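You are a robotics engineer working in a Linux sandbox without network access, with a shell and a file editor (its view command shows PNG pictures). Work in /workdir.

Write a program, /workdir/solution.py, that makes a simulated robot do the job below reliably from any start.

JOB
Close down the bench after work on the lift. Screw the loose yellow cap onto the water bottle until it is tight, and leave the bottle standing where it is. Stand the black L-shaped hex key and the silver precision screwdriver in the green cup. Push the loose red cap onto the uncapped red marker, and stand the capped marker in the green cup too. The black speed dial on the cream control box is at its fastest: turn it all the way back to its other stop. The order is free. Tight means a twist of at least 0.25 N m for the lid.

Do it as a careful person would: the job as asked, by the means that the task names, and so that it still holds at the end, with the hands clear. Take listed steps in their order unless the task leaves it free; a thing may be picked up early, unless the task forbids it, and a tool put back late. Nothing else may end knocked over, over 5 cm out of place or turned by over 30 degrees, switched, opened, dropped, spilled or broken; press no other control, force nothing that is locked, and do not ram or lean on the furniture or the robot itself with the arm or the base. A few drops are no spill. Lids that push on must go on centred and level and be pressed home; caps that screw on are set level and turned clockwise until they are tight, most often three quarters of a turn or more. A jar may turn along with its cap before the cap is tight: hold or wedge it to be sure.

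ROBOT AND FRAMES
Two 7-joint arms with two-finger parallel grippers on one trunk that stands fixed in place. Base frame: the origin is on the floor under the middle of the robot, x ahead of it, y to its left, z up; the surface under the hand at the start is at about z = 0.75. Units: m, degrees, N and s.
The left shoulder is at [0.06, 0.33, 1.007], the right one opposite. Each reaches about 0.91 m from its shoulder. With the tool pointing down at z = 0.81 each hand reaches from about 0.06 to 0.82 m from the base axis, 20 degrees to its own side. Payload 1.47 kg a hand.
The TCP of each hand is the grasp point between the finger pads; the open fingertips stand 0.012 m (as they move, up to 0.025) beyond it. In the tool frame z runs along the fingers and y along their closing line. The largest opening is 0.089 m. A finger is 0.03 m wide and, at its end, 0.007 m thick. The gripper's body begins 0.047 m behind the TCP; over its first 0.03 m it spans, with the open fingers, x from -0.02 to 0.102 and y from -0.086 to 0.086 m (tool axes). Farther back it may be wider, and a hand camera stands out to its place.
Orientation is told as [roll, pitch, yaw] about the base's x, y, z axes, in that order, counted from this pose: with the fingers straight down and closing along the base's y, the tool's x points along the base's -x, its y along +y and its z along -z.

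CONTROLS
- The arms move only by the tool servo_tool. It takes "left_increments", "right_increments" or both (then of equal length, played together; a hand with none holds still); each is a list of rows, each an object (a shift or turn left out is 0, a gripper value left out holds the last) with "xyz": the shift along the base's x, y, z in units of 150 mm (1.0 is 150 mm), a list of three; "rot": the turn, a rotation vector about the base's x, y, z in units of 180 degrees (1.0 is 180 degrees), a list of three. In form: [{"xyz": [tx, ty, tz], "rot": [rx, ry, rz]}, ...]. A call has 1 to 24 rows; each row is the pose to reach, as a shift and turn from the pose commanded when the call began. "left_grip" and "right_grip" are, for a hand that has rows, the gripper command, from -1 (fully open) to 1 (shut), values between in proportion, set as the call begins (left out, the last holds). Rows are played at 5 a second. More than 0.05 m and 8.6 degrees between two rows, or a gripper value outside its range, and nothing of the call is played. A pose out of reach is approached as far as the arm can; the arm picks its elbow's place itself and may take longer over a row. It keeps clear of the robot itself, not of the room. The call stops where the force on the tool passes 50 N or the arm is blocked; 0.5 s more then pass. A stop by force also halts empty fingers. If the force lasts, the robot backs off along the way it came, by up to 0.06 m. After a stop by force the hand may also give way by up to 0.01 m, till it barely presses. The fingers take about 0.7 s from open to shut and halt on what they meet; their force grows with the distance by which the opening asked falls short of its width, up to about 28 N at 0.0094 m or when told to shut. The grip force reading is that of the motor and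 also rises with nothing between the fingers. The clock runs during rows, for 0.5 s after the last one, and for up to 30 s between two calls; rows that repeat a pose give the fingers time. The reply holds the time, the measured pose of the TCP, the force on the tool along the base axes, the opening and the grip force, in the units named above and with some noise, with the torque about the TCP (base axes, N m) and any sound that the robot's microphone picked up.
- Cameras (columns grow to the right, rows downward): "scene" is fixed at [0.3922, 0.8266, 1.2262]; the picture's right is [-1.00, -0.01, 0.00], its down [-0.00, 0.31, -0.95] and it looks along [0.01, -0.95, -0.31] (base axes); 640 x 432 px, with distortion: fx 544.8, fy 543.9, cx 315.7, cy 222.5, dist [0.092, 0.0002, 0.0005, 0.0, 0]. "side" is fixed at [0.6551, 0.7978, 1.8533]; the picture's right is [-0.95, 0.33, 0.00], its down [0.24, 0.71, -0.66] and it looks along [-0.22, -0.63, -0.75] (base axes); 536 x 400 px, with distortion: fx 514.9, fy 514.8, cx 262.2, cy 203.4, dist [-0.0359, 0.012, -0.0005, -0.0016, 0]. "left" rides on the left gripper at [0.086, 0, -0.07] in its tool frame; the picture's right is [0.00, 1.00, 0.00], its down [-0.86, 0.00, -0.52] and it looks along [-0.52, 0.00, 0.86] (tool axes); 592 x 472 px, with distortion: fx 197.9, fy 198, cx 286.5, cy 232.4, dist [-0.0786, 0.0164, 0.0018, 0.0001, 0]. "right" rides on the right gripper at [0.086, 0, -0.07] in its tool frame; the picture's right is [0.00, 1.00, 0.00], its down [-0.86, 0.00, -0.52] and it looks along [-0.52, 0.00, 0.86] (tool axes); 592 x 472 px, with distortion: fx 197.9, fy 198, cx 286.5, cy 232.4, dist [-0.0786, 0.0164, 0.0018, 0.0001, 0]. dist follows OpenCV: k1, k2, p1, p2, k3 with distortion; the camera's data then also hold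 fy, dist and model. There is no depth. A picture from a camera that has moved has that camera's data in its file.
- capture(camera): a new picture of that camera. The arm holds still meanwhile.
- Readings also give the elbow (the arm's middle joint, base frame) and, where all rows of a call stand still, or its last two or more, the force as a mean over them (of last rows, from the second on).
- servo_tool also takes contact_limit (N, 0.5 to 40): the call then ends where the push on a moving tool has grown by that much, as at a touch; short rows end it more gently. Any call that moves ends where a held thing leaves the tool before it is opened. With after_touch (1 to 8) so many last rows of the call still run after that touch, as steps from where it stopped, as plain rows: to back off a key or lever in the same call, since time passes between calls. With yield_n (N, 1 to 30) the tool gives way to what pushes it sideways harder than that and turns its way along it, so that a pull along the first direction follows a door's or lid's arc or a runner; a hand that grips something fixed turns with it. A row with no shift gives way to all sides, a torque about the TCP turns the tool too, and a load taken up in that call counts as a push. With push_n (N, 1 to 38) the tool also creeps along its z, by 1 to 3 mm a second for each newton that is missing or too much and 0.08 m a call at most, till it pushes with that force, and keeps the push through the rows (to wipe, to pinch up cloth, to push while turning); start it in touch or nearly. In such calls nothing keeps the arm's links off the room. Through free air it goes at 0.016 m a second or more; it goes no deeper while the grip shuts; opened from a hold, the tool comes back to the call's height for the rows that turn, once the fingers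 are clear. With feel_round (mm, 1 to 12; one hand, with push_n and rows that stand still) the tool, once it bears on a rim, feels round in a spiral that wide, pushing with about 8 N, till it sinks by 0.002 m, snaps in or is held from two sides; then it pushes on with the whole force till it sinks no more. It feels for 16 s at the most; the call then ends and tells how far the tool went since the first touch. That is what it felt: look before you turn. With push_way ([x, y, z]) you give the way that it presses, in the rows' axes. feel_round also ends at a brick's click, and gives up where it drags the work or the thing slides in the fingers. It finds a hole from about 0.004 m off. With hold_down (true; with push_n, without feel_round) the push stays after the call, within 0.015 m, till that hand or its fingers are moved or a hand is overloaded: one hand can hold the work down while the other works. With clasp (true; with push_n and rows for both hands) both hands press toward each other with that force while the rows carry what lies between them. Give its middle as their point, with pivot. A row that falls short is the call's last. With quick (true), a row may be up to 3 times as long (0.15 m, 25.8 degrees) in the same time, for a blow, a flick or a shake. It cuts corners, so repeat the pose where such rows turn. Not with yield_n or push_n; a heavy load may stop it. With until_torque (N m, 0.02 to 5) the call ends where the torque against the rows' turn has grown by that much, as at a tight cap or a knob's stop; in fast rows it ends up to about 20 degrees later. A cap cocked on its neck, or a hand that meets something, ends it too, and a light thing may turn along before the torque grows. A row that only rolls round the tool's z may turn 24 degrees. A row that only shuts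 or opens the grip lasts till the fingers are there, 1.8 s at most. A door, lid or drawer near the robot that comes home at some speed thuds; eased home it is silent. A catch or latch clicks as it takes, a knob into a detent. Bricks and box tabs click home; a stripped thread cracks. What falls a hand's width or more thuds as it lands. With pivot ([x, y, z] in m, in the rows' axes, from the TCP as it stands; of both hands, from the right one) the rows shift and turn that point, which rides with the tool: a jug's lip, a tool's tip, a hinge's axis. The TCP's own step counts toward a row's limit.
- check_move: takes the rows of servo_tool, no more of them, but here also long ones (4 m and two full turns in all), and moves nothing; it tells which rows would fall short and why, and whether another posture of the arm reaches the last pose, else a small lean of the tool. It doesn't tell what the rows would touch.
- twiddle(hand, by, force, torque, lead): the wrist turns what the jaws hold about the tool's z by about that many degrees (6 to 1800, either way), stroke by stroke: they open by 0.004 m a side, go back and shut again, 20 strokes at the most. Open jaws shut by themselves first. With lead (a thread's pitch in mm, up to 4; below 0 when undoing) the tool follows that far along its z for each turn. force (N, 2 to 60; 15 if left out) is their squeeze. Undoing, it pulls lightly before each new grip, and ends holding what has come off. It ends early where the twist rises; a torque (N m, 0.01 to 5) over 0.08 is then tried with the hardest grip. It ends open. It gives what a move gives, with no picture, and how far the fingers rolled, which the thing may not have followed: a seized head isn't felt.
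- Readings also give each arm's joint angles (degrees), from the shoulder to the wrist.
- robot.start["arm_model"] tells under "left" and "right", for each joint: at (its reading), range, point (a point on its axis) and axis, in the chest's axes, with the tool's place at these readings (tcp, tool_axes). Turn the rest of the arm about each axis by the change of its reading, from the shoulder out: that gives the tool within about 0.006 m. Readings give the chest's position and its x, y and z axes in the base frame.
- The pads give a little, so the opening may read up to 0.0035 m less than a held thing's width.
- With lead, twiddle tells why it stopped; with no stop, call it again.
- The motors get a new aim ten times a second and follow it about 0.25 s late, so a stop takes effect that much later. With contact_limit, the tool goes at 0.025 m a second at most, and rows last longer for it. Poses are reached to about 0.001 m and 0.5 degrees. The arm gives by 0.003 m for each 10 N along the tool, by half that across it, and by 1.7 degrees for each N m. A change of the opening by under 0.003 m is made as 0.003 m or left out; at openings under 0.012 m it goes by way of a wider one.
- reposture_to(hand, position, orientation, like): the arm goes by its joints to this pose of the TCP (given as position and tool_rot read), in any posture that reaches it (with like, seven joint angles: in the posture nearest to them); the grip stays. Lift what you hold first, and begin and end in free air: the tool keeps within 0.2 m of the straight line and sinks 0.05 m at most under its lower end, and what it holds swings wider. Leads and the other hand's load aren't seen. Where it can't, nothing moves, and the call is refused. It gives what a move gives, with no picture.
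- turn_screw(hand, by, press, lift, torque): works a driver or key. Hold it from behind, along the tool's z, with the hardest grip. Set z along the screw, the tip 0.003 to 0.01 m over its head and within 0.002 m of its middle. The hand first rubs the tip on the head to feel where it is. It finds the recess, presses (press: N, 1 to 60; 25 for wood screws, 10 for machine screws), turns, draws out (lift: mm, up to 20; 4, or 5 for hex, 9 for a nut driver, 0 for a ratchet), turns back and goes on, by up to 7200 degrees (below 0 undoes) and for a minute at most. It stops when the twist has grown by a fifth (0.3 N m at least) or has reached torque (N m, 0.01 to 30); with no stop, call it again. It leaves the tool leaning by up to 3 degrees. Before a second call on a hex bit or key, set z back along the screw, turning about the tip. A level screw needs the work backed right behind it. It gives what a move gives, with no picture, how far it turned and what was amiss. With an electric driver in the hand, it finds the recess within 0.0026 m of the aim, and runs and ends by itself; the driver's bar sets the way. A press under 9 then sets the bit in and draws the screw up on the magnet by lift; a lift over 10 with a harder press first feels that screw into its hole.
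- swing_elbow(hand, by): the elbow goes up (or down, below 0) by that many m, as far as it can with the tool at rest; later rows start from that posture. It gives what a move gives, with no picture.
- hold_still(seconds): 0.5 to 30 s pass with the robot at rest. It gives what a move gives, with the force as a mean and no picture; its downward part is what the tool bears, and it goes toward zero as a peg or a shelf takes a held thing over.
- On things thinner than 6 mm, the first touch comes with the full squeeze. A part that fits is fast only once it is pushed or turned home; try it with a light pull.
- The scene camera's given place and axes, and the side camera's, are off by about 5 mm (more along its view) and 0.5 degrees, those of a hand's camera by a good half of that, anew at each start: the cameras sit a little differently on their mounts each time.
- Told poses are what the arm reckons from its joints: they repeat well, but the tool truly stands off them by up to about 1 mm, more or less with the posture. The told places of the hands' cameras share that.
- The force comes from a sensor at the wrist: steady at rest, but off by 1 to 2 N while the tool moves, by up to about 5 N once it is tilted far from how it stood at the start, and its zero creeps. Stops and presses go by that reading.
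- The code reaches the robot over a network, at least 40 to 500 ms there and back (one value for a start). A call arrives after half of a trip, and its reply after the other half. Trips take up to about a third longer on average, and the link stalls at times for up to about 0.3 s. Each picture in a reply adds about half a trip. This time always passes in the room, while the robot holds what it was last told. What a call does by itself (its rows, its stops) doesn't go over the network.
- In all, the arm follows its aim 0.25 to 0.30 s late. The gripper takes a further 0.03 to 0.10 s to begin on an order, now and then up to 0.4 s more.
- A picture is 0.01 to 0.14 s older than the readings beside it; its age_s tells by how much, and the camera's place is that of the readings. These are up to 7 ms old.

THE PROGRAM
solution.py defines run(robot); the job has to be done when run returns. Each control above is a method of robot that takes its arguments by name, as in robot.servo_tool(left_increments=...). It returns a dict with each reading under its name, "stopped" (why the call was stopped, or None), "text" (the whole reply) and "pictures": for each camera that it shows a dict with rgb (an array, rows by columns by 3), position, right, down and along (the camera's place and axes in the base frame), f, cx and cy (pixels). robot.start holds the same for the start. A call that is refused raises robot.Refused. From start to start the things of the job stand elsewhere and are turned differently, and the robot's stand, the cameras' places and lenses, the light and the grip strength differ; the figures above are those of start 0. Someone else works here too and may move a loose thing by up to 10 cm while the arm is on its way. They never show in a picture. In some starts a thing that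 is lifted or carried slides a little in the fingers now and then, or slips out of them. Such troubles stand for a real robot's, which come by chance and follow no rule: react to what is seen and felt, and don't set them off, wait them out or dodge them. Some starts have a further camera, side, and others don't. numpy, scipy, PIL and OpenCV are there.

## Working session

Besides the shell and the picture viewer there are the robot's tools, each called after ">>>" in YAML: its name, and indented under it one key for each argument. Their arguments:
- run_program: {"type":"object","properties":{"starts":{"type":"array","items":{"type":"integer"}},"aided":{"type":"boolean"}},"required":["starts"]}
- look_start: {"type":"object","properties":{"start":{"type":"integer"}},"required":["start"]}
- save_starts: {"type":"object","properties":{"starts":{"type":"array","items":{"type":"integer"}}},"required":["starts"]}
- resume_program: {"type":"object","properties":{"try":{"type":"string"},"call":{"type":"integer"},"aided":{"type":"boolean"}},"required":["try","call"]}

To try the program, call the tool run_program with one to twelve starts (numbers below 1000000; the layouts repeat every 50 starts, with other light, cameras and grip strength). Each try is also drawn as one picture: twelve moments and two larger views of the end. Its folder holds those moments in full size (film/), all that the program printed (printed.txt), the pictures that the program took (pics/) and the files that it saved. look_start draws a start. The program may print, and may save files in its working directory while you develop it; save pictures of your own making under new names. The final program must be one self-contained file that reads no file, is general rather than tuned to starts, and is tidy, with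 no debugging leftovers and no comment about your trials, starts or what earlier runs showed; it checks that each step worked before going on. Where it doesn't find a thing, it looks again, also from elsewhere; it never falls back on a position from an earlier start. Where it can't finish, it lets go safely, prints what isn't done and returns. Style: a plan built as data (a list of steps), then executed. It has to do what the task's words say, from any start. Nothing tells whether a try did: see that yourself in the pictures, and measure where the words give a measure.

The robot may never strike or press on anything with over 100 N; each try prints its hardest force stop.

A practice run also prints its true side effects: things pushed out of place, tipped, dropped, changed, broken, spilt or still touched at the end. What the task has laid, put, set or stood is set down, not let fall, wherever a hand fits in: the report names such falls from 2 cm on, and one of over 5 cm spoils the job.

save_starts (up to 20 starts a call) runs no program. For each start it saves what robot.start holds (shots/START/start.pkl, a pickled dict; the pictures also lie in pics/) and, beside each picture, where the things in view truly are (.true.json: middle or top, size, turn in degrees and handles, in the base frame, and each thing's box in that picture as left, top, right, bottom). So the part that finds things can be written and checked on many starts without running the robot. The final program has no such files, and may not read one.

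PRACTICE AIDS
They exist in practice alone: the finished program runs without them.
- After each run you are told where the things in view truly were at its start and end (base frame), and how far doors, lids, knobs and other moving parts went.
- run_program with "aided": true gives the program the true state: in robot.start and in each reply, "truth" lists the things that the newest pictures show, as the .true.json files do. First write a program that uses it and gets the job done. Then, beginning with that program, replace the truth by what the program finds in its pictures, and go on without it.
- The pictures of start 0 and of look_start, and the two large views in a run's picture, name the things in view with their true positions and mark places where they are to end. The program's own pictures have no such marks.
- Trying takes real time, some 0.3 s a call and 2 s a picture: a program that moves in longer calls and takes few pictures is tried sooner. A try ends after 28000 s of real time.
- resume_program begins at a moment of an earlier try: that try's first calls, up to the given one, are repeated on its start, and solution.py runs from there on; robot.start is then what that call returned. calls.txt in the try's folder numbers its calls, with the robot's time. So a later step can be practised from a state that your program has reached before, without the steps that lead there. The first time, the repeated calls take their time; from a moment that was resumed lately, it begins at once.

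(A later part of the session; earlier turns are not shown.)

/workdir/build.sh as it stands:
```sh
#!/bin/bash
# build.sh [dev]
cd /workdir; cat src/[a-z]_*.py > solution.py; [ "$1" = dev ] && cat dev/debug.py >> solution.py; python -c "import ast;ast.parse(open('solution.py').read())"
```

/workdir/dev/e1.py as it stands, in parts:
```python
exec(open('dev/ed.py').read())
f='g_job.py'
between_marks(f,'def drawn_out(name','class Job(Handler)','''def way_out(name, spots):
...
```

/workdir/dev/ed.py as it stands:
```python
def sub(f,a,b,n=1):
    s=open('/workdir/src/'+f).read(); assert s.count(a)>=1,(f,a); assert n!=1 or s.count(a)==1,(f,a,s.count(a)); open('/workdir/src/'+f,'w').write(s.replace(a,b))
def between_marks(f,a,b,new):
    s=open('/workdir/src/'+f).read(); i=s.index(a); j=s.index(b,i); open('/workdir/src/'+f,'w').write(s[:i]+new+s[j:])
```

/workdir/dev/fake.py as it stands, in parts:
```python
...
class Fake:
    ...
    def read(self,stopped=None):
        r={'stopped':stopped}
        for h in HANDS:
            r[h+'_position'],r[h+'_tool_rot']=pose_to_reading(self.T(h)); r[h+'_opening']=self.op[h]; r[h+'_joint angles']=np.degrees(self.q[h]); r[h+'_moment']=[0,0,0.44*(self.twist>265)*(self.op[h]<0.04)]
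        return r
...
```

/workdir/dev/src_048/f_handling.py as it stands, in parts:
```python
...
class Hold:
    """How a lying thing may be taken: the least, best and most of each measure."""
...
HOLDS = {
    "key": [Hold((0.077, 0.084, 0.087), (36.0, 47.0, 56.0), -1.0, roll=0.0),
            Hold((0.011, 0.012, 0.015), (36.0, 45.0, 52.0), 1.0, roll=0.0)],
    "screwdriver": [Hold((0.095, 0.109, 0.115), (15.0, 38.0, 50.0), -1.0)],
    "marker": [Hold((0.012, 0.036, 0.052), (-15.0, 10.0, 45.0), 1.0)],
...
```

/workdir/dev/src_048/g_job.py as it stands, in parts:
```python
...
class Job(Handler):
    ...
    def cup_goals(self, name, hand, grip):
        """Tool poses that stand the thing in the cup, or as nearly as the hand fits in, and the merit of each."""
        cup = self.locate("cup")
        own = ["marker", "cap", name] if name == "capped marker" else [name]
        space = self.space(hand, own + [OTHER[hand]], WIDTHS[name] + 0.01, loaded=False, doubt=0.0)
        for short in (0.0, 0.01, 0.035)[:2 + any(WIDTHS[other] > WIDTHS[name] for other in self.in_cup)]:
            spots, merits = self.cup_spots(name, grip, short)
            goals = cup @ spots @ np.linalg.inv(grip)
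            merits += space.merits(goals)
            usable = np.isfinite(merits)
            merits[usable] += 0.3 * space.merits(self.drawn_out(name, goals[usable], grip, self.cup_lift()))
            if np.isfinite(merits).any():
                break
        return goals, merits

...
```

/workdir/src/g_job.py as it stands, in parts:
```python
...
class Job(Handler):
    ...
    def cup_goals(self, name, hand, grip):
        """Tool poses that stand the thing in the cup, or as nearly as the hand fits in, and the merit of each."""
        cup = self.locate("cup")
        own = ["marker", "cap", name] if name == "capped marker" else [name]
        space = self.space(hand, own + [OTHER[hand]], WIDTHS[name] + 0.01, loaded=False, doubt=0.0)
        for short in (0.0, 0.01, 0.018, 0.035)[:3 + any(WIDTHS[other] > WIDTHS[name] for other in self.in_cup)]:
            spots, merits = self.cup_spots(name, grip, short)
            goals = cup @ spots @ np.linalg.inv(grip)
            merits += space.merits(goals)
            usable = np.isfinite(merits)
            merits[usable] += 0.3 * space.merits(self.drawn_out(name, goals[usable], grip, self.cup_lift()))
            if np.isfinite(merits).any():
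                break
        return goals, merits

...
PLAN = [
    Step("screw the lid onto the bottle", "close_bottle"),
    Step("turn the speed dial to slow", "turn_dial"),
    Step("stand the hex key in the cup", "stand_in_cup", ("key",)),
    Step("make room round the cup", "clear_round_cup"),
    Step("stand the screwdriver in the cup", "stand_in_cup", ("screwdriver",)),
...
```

```bash
cd /workdir; cat dev/fake.py; for r in 046_start130 047_start156 048_start163 048_start173; do W=150 dev/L $r "stand_in_cup key" 16; echo; done
```

```text
"""Kinematic stand-in for the robot, with true poses in place of pictures: tests the planning only."""
import sys,pickle,json,glob,time,traceback
exec(''.join(open(f).read() for f in sorted(glob.glob('src/[a-z]_*.py'))))
S0=pickle.load(open('shots/0/start.pkl','rb'))
def truth_of(i):
    th={}
    for f in glob.glob(f'shots/{i}/pics/*.true.json'):
        for t in json.load(open(f))['things']: th[t['name']]=t
    return th
def lay(n,c,y,rest=0):
    c=np.array([c[0],c[1],0.]); R=SHAPES[n].rests[rest]
    if n=='key':
        T=shifted(turn(Z,y+180)@R,c+0.045*heading(y)-0.0155*heading(y+90))
        return T if rest or T[:3,0]@heading(y+90)>0 else lay(n,c,y,1)
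    if n=='marker': return shifted(turn(Z,y+90)@R,c-0.059*heading(y+90))
    if n=='screwdriver': return shifted(turn(Z,y)@R,c-0.0865*heading(y))
    if n=='box': return shifted(turn(Z,6.)@R,c+(0,0.0027,0))
    return shifted(R,c)
def layout(i):
    rng=np.random.default_rng(i)
    if i<40:
        th=truth_of(i); off=np.array(th['marker cap']['centre'][:2])-(0.37,0.261)
    else: off=np.array([rng.choice([-.05,0,.05]),rng.choice([0,-.05,-.1])])
    W={n:lay(n,np.array(p)+off,-90) for n,p in dict(marker=(.449,.1),cap=(.37,.261),lid=(.65,-.1),box=(.742,.097)).items()}
    clutter=np.concatenate([block('',(x+off[0]-.024,x+off[0]+.024),(y+off[1]-.024,y+off[1]+.024),(TABLE+.015,TABLE+h)).spheres[:,:3] for x,y,h in((.65,.3,.075),(.73,.315,.09),(.81,.3,.11))])
    if i<40:
        for n,t in dict(cup='plastic cup',bottle='water bottle',key='hex key',screwdriver='precision screwdriver').items(): W[n]=lay(n,th[t]['centre'],th[t]['yaw'])
    else:
        for n,(x0,x1,y0,y1),g in(('bottle',(.36,.58,-.22,.24),.03),('cup',(.4,.6,-.1,.35),.026),('key',(.34,.58,.02,.52),.025),('screwdriver',(.35,.6,-.38,-.08),.025)):
            while True:
                T=lay(n,rng.uniform((x0,y0),(x1,y1))+off,rng.uniform(-180,180))
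                pts=np.concatenate([apply(V,SHAPES[m].spheres[:,:3]) for m,V in W.items()]+[clutter])[:,:2]
                if cKDTree(pts).query(apply(T,SHAPES[n].spheres[:,:3])[:,:2])[0].min()>g+0.008: break
            W[n]=T
    return W,clutter
class Fake:
    class Refused(Exception): pass
    def __init__(self):
        self.start=dict(S0); self.arms={h:Arm(S0,h) for h in HANDS}; self.q={h:np.radians(S0[h+'_joint angles']) for h in HANDS}
        self.op={h:FULL_OPEN for h in HANDS}; self.n=self.rows=0; self.width=0; self.twist=0; self.start.update(self.read()); self.worst=0
    def T(self,h): return self.arms[h].forward(self.q[h][None])[0][0]
    def read(self,stopped=None):
        r={'stopped':stopped}
        for h in HANDS:
            r[h+'_position'],r[h+'_tool_rot']=pose_to_reading(self.T(h)); r[h+'_opening']=self.op[h]; r[h+'_joint angles']=np.degrees(self.q[h]); r[h+'_moment']=[0,0,0.44*(self.twist>265)*(self.op[h]<0.04)]
        return r
    def capture(self,camera): return {'pictures':S0['pictures']}
    def check_move(self,**k): return {}
    def hold_still(self,seconds): return self.read()
    def reposture_to(self,hand,position,orientation,like): self.q[hand]=np.radians(like); self.jumps=getattr(self,'jumps',0)+1; return self.read()
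    def servo_tool(self,**k):
        self.n+=1; h='left' if 'left_increments' in k else 'right'; T0=last=self.T(h); arm=self.arms[h]
        if h+'_grip' in k: self.op[h]=(1-k[h+'_grip'])/2*FULL_OPEN or self.width
        for row in k[h+'_increments']:
            T=pose(T0[:3,3]+0.15*np.array(row['xyz']),Rotation.from_rotvec(np.pi*np.array(row['rot'])).as_matrix()@T0[:3,:3]); self.rows+=1
            a,b=difference(last,T); assert np.linalg.norm(a)<0.05 and np.degrees(np.linalg.norm(b))<8.6,('row too long',a,b); last=T
            q,e=arm.approach(self.q[h][None],T[None],4); self.q[h]=np.clip(q[0],arm.low,arm.high)
            err=np.linalg.norm(difference(self.T(h),T)[0])+.3*np.linalg.norm(difference(self.T(h),T)[1])
            if err>0.003 and not self.worst: self.worst=1; print('   SHORT',h,np.degrees(q[0]).round(),[f.name for f in traceback.extract_stack()[3:-2]])
            if 'push_n' in k and 'until_torque' in k:
                self.twist+=8
                if self.twist>265: return self.read('torque')
        return self.read()
def leaning(s,n,*a):
    if n!='screwdriver' or 'capped marker' in s.in_cup: return 1.0,s.in_cup[n]
    r=np.random.default_rng(int(1e6*abs(s.things['cup'][0,3]))+SEED); a=r.uniform(0,360)
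    if SEED==0:
        ps=[at(s.things[m],0.03*Z)-s.things['cup'][:3,3] for m in('marker','cap') if m in s.things]
        if ps: a=bearing(min(ps,key=np.linalg.norm))
    return 1.0,standing_in_cup(SHAPES[n],1.0,heading(a+180+r.uniform(-70,70))*r.uniform(0,0.018),heading(a)*0.028,0.0)
SEED=int(sys.argv[2]) if len(sys.argv)>2 else 0
def stub(robot,W,clutter,log):
    def survey(s,*a):
        if s.top is None:
            s.first_views=None; s.lookout_stances(LOOKOUTS[0]); s.lookout_stances(LOOKOUTS[1]); s.top=np.array([(W['cap'][0,3]-.07,-1),(1.2,-1),(1.2,1),(W['cap'][0,3]-.07,1)]); s.things=dict(W); s.clutter=clutter
    Bench.survey=survey; Bench.stance=lambda s,h,p:None; Bench.look=lambda s,h:1; Bench.refit=lambda s,n,v,*a:s.things[n]; Bench.notice_changes=lambda *a:0
    Bench.refit_load=lambda *a:1.0; Job.refit_bottle=lambda s,v:s.things['bottle']; Bench.without_others=lambda s,v,*a:v
    Job.without_ring=lambda s,v:v; globals()["patches_of"]=lambda *a:[1]; Job.lid_on_neck=lambda s:s.things.get('lid'); Job.sits_well=lambda s,T:True
    def rd(s,h): s.nd=getattr(s,'nd',0)+1; s.dial=s.dial if s.nd<2 else 35; return True
    Job.read_dial=rd; robot.start['heard']='snap'; Job.push_cap=lambda s,m,c,feel:s.shift(c,-0.036*s.carried(m)[:3,2]) or True
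    Job.look_at_cap=lambda s,m,c,afresh:(s.carried(m),s.carried(c)); Job.find_in_cup=leaning
    class V:
        def cover(s,*a): return np.zeros((9,9),np.uint8)
        def unglared(s,*a): return s
    Bench.look=lambda s,h:V(); globals()['cup_evidence']=lambda *a:np.zeros((3,9,9))
    g=globals(); g['match_of']=lambda *a:1.0; g['refine']=lambda sh,T,*a,**k:T
    def wrap(cls,name,before=None,after=None):
        f=ORIG.setdefault(name,getattr(cls,name))
        def w(s,*a,**k):
            if before: before(s,*a)
            r=f(s,*a,**k)
            if after: after(s,r,*a)
            return r
        setattr(cls,name,w)
    def setw(w): robot.width=w
    wrap(Handler,'close_in',lambda s,h,n,g:setw(WIDTHS[n]),lambda s,r,h,n,g:log.append('%s:%s%d/%.0f'%(n[:4],h[0],np.degrees(np.arccos(min(1,-s.rig.pose(h)[2,2]))),1e3*s.space(h,[n]).hand_gaps(s.rig.pose(h)))))
    wrap(Job,'hold_bottle',lambda *a:setw(0.062),lambda s,r,h:log.append('hold:%s%d'%(h[0],bearing(s.rig.pose(h)[:3,2]))))
    wrap(Job,'grip_lid',lambda *a:setw(0.032),lambda *a:log.append('+')); wrap(Handler,'set_down',lambda s,h,*a:log.append('RELAY'))
    wrap(Job,'dial_strokes',None,lambda s,r,h:len(r[0]) and log.append('dial:%s%d,%d'%(h[0],np.degrees(np.arccos(-r[0][0,0,2,2])),r[2][0])))
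    wrap(Job,"aim_over_cup",None,lambda s,r,h,*a:r is not None and log.append('cup:%s%d/%.0f'%(h[0],np.degrees(np.arccos(-r[2,2])),1e3*s.space(h,loaded=False,opening=s.rig.opening(h)+.01,doubt=0.0).hand_gaps(r))))
    wrap(Handler,'slide',None,lambda s,r,h:log.append('SLID' if r else 'NOSLIDE')); wrap(Bench,'watch',None,lambda s,r,*a:r is None and log.append('NOWATCH'))
    wrap(Handler,'lift_inward',None,lambda s,r,h:log.append('in%s%.0f'%('+' if r else '-',100*inset(s.top,apply(s.carried(h),SHAPES[s.held[h][0]].outline)).min())))
ORIG={}
if __name__=='__main__':
    import io,contextlib
    for i in eval(sys.argv[1]):
        W,clutter=layout(i); robot=Fake(); log=[]; stub(robot,W,clutter,log); t0=time.time(); out=io.StringIO()
        with contextlib.redirect_stdout(out): run(robot)
        print(i,'%.0fs %dc %dr %dj'%(time.time()-t0,robot.n,robot.rows,getattr(robot,'jumps',0)),' '.join(log))
        for l in dict.fromkeys(out.getvalue().splitlines()):
            if not l.startswith('done'): print('    ',l)
        sys.stdout.flush()
 84  164 stand_in_cup key
 84  164  take key
 84  164  take key
 90  183  close_in right key
 91  183  refit key at [391,276,753] err [0.1,-0.2,0.8] dyaw 0.5
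 94  187  refit key at [392,275,753] err [0.5,-0.6,0.8] dyaw 0.3
 98  194  . r 8 rows {push_n: 3,push_way: [-0,-0,-1]} -> [402.3,289,779.4] op 12.4 F [-1.5,-2.1,3.1] M [0.04,-0.07,0.04] 
 99  199  . r 1 rows {right_grip: 1.0} -> [402.5,289.4,779.1] op 5.9 F [-0.8,-0.1,3.2] M [0.05,-0.08,0.04] 
100  200  slide right
103  207  . r 3 rows {cl: 3.0} -> [437,329.1,779.1] op 5.9 F [-0.3,-0.1,0.1] M [-0.01,-0.08,-0.03] ST3 the force  []
106  209  refit key at [447,315,751] err [0.3,-1.1,-0.5] dyaw 0.2
114  234  close_in left key
115  234  refit key at [447,315,751] err [0.2,-1.1,-0.5] dyaw -0.2
118  238  refit key at [447,315,751] err [0.4,-0.8,-0.5] dyaw -0.1
122  245  . l 8 rows {push_n: 3,push_way: [-0,-0,-1]} -> [452.5,363.6,778.6] op 12.7 F [0.9,0,2.3] M [0.23,-0.03,-0.1] 
123  246  . l 1 rows {left_grip: 1.0} -> [452.6,363.7,778.6] op 5.7 F [1,0.1,2] M [0.19,-0.01,-0.09] 

 83  194 stand_in_cup key
 83  194  take key
 83  194  take key
 88  210  close_in left key
 89  210  refit key at [469,364,753] err [0.8,-0.1,0.8] dyaw -0.1
 92  215  refit key at [462,285,753] err [1.5,0.9,0.8] dyaw 0.3
 95  223  close_in left key
 96  223  refit key at [461,284,753] err [0.6,-0.5,0.8] dyaw 0.6
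 99  228  refit key at [461,283,753] err [0.9,-0.6,0.8] dyaw 0.4
103  237  . l 8 rows {push_n: 3,push_way: [-0,-0,-1]} -> [472.2,294.8,778.9] op 12.7 F [-0.3,0.8,3] M [-0.17,0.1,-0.11] 
104  238  . l 1 rows {left_grip: 1.0} -> [472.5,295.1,778.7] op 6.0 F [1.5,1.6,2.6] M [-0.18,0.06,-0.09] 
105  240  slide left
108  245  . l 3 rows {cl: 3.0} -> [475.9,292.8,778.8] op 6.0 F [1.1,1,0.5] M [-0.15,0.1,-0.07] ST2 the force  []
111  248  refit key at [462,293,752] err [0.6,-0.3,-0.3] dyaw 0.8
114  273  close_in left key
115  273  refit key at [461,293,752] err [-0.3,0.3,-0.3] dyaw 0.7

181  393 stand_in_cup key
181  393  take key
181  393  take key
185  406  close_in left key
186  406  refit key at [411,344,753] err [0.7,-1.2,0.8] dyaw 0.6
189  411  refit key None (true [0.42,0.411,0.752])
190  414  survey
203  441  close_in left key
204  441  refit key at [419,410,753] err [-0.6,-0.9,0.8] dyaw 0.1
207  446  refit key at [420,410,753] err [-0.3,-0.9,0.8] dyaw 0.0
211  453  . l 8 rows {push_n: 3,push_way: [-0,-0,-1]} -> [429.1,424,778.6] op 12.8 F [-1,-0.9,4.1] M [-0.08,-0.06,-0.01] 
212  459  . l 1 rows {left_grip: 1.0} -> [429.4,423.9,778.4] op 5.9 F [-0.3,-0.6,3.3] M [-0.07,-0.08,0] 
213  460  slide left
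216  466  . l 3 rows {cl: 3.0} -> [469.7,415.2,778.8] op 5.9 F [0.9,-0.1,0.9] M [0.05,0.15,-0.07] ST2 the force  []
219  469  refit key at [455,418,752] err [0.5,-1.6,-0.2] dyaw -0.1
222  493  close_in left key

 81  165 stand_in_cup key
 81  165  take key
 81  165  take key
 83  174  close_in right key
 84  174  refit key at [417,141,753] err [0.1,-0.4,0.8] dyaw -0.2
 87  179  refit key at [418,140,753] err [0.7,-0.6,0.8] dyaw -0.3
 91  186  . r 8 rows {push_n: 3,push_way: [-0,-0,-1]} -> [430.1,150.3,779.4] op 12.7 F [-0.5,-1.4,2.5] M [0.03,0.03,0.02] 
 92  187  . r 1 rows {right_grip: 1.0} -> [430.3,150.6,779.1] op 6.0 F [0.8,0.3,1.9] M [0.02,0,0.03] 
 93  188  slide right
 96  194  . r 3 rows {cl: 3.0} -> [415.3,86.8,779.4] op 6.0 F [-0.2,-0.1,0.2] M [0.02,0.01,0.01] ST2 the force  []
 99  196  refit key at [402,94,751] err [-0,-0.9,-0.6] dyaw 0.8
103  219  close_in left key
104  219  refit key at [402,94,751] err [0.1,-0.8,-0.6] dyaw 0.6
107  223  refit key at [403,94,751] err [0.5,-0.7,-0.6] dyaw 0.6
111  231  . l 8 rows {push_n: 3,push_way: [-0,-0,-1]} -> [401.5,44.6,778.5] op 13.7 F [-2.5,0.1,3.2] M [0.09,-0.14,-0.16] 
112  232  . l 1 rows {left_grip: 1.0} -> [401.5,44.3,778.3] op 5.5 F [-2.3,-0.7,2.4] M [0.13,-0.18,-0.15] 
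```

```bash
cd /workdir; python - <<'E'
exec(open('dev/ed.py').read())
sub('g_job.py',"(0.0, 0.01, 0.018, 0.035)[:3 +","(0.0, 0.01, 0.035)[:2 +")
sub('f_handling.py',"""    "key": [Hold((0.077, 0.084, 0.087), (36.0, 47.0, 56.0), -1.0, roll=0.0),
            Hold((0.011, 0.012, 0.015), (36.0, 45.0, 52.0), 1.0, roll=0.0)],
""","""    "key": [Hold((0.077, 0.084, 0.087), (36.0, 47.0, 56.0), -1.0, roll=0.0)],
""")
E
cat > dev/fakekey.py <<'E'
src=open('dev/fake.py').read()
exec(src.split("if __name__")[0]); PLAN[:]=PLAN[2:3]; exec("if __name__"+src.split("if __name__")[1])
E
export OMP_NUM_THREADS=1; (python dev/fakekey.py "range(0,80,2)" > dev/f1.txt &) ; python dev/fakekey.py "range(1,80,2)" > dev/f2.txt; sleep 20; cat dev/f1.txt dev/f2.txt | cut -c1-170
```

```text
0 20s 44c 461r 1j key:r32/14 SLID key:r46/20 in+9 cup:r35/8
2 12s 30c 391r 1j key:l47/31 in-13 cup:l30/10
4 15s 29c 371r 0j key:l55/8 in+13 cup:l23/11
6 12s 43c 446r 0j key:l0/35 SLID key:l47/31 in-18 cup:l29/10
8 10s 28c 360r 0j key:l48/30 in+13 cup:l33/6
10 13s 34c 401r 2j key:l47/31 in-17 cup:l26/9
12 7s 28c 335r 1j key:l46/31 in-23 cup:l24/10
14 11s 47c 508r 0j key:r37/30 SLID key:l47/31 in-17 cup:l30/9
16 6s 30c 373r 0j key:r38/14 in+12 cup:r39/8
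18 4s 28c 338r 1j key:l36/4 in-8 cup:l46/7
20 8s 30c 385r 0j key:l46/31 in-22 cup:l24/10
22 12s 30c 375r 1j key:r48/23 in+8 cup:r35/7
24 4s 29c 375r 0j key:r36/35 in+14 cup:r44/5
26 7s 44c 474r 0j key:r37/34 SLID key:l47/31 in-18 cup:l29/10
28 12s 43c 465r 0j key:l37/34 SLID key:l47/22 in+13 cup:l33/7
30 7s 45c 477r 1j key:r25/37 SLID key:l39/34 in-15 cup:l41/7
32 7s 30c 389r 0j key:l47/31 in-11 cup:l33/8
34 7s 28c 343r 1j key:r36/11 in+12 cup:r44/8
36 7s 42c 432r 0j key:l0/35 SLID key:l44/32 in-21 cup:l32/9
38 15s 31c 380r 0j key:r48/31 in+12 cup:r32/9
40 8s 43c 468r 0j key:l37/18 SLID key:l43/17 in+13 cup:l33/9
42 6s 43c 470r 0j key:l19/37 SLID key:l46/17 in-14 cup:l30/9
44 8s 43c 444r 1j key:l7/36 SLID key:l47/20 in-15 cup:l29/10
46 10s 30c 389r 0j key:l39/17 in+13 cup:l34/8
48 7s 29c 360r 0j key:l45/32 in-14 cup:l29/8
50 10s 28c 337r 0j key:l47/31 in-24 cup:l28/8
52 11s 44c 467r 0j key:r37/34 SLID key:r45/29 in+12 cup:r32/7
54 7s 29c 343r 1j key:l47/31 in-21 cup:l34/6
56 15s 28c 330r 1j key:r46/16 in-19 cup:r31/8
58 8s 28c 344r 0j key:l46/31 in-22 cup:l36/9
60 18s 30c 375r 0j key:l46/31 in-16 cup:l37/7
62 8s 30c 383r 0j key:l46/31 in-16 cup:l24/10
64 14s 31c 383r 0j key:l46/16 in-14 cup:l34/9
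66 11s 42c 452r 0j key:l37/28 SLID key:l46/23 in-23 cup:l36/8
68 9s 30c 374r 0j key:l44/29 in+13 cup:l36/9
70 8s 30c 365r 0j key:l47/31 in-15 cup:l23/10
72 14s 28c 380r 0j key:r46/27 in+6 cup:r34/9
74 4s 29c 367r 0j key:r37/29 in-14 cup:r41/5
76 9s 31c 402r 0j key:l47/21 in+13 cup:l33/9
78 6s 28c 346r 0j key:l47/31 in+13 cup:l33/8
1 15s 44c 470r 0j key:l0/35 SLID key:r46/31 in+14 cup:r35/9
3 14s 44c 482r 0j key:l37/34 SLID key:l46/26 in-14 cup:l30/9
5 9s 45c 486r 0j key:r27/37 SLID key:l47/31 in-18 cup:l29/10
7 8s 29c 366r 0j key:l39/16 in-16 cup:l39/8
9 10s 43c 459r 0j key:l5/20 SLID key:l46/31 in-21 cup:l30/10
11 11s 44c 461r 0j key:r19/37 SLID key:l47/28 in+14 cup:l34/9
13 9s 44c 457r 0j key:l0/35 SLID key:l45/32 in-14 cup:l31/7
15 12s 30c 366r 0j key:r46/31 in-19 cup:r31/8
17 14s 52c 579r 2j key:r37/18 SLID key:l47/31 in-18 cup:l30/10
19 24s 48c 528r 0j key:l37/29 SLID key:l47/28 in-14 cup:l29/10
21 14s 51c 569r 2j key:l46/31 SLID key:l47/31 in-21 cup:l30/10
23 13s 47c 518r 2j key:r33/15 SLID key:l46/13 in-10 cup:l36/10
25 8s 30c 364r 0j key:l49/15 in+13 cup:l32/9
27 9s 29c 371r 0j key:r46/31 in-16 cup:r30/8
29 5s 30c 373r 0j key:l38/15 in-13 cup:l43/5
31 7s 29c 341r 1j key:l46/31 in-22 cup:l24/10
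33 7s 30c 378r 0j key:l47/31 in-16 cup:l35/7
35 7s 28c 358r 0j key:l46/16 in-13 cup:l35/6
37 6s 28c 364r 0j key:l46/31 in+13 cup:l30/10
39 15s 27c 330r 0j key:r55/13 in-21 cup:r25/11
41 10s 30c 378r 0j key:l47/15 in-16 cup:l35/7
43 16s 45c 477r 0j key:r37/15 SLID key:l47/31 in-19 cup:l29/10
45 7s 29c 366r 0j key:l44/32 in-12 cup:l36/8
47 9s 29c 360r 1j key:r46/31 in-18 cup:r34/8
49 6s 28c 346r 0j key:r41/21 in-17 cup:r40/7
51 12s 27c 341r 0j key:r46/16 in-17 cup:r31/8
53 7s 30c 368r 0j key:l46/31 in-18 cup:l24/10
55 23s 30c 369r 0j key:r52/28 in-22 cup:r24/10
57 14s 30c 377r 0j key:l47/31 in+13 cup:l30/8
59 9s 30c 382r 0j key:l48/30 in+14 cup:l32/9
61 7s 42c 439r 0j key:l1/35 SLID key:l47/31 in-12 cup:l29/10
63 14s 30c 373r 0j key:r47/31 in+13 cup:r33/9
65 12s 42c 442r 0j key:r37/22 SLID key:r47/31 in-17 cup:r29/10
67 5s 30c 386r 0j key:l46/31 in-24 cup:l24/10
69 11s 44c 445r 1j key:l0/30 SLID key:l46/21 in-17 cup:l30/10
71 6s 28c 355r 0j key:l46/31 in-14 cup:l24/10
73 6s 27c 356r 0j key:r38/34 in-19 cup:r42/8
75 6s 31c 393r 0j key:l47/31 in+14 cup:l29/10
77 10s 44c 456r 0j key:l0/35 SLID key:l46/31 in-16 cup:l30/7
79 9s 32c 374r 1j key:l47/31 in-12 cup:l34/9
```

```bash
cd /workdir; ./build.sh dev; export OMP_NUM_THREADS=1; (nohup python dev/fake.py "range(0,40)" > dev/f1.txt 2>&1 &)
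```

```text
(no output)
```

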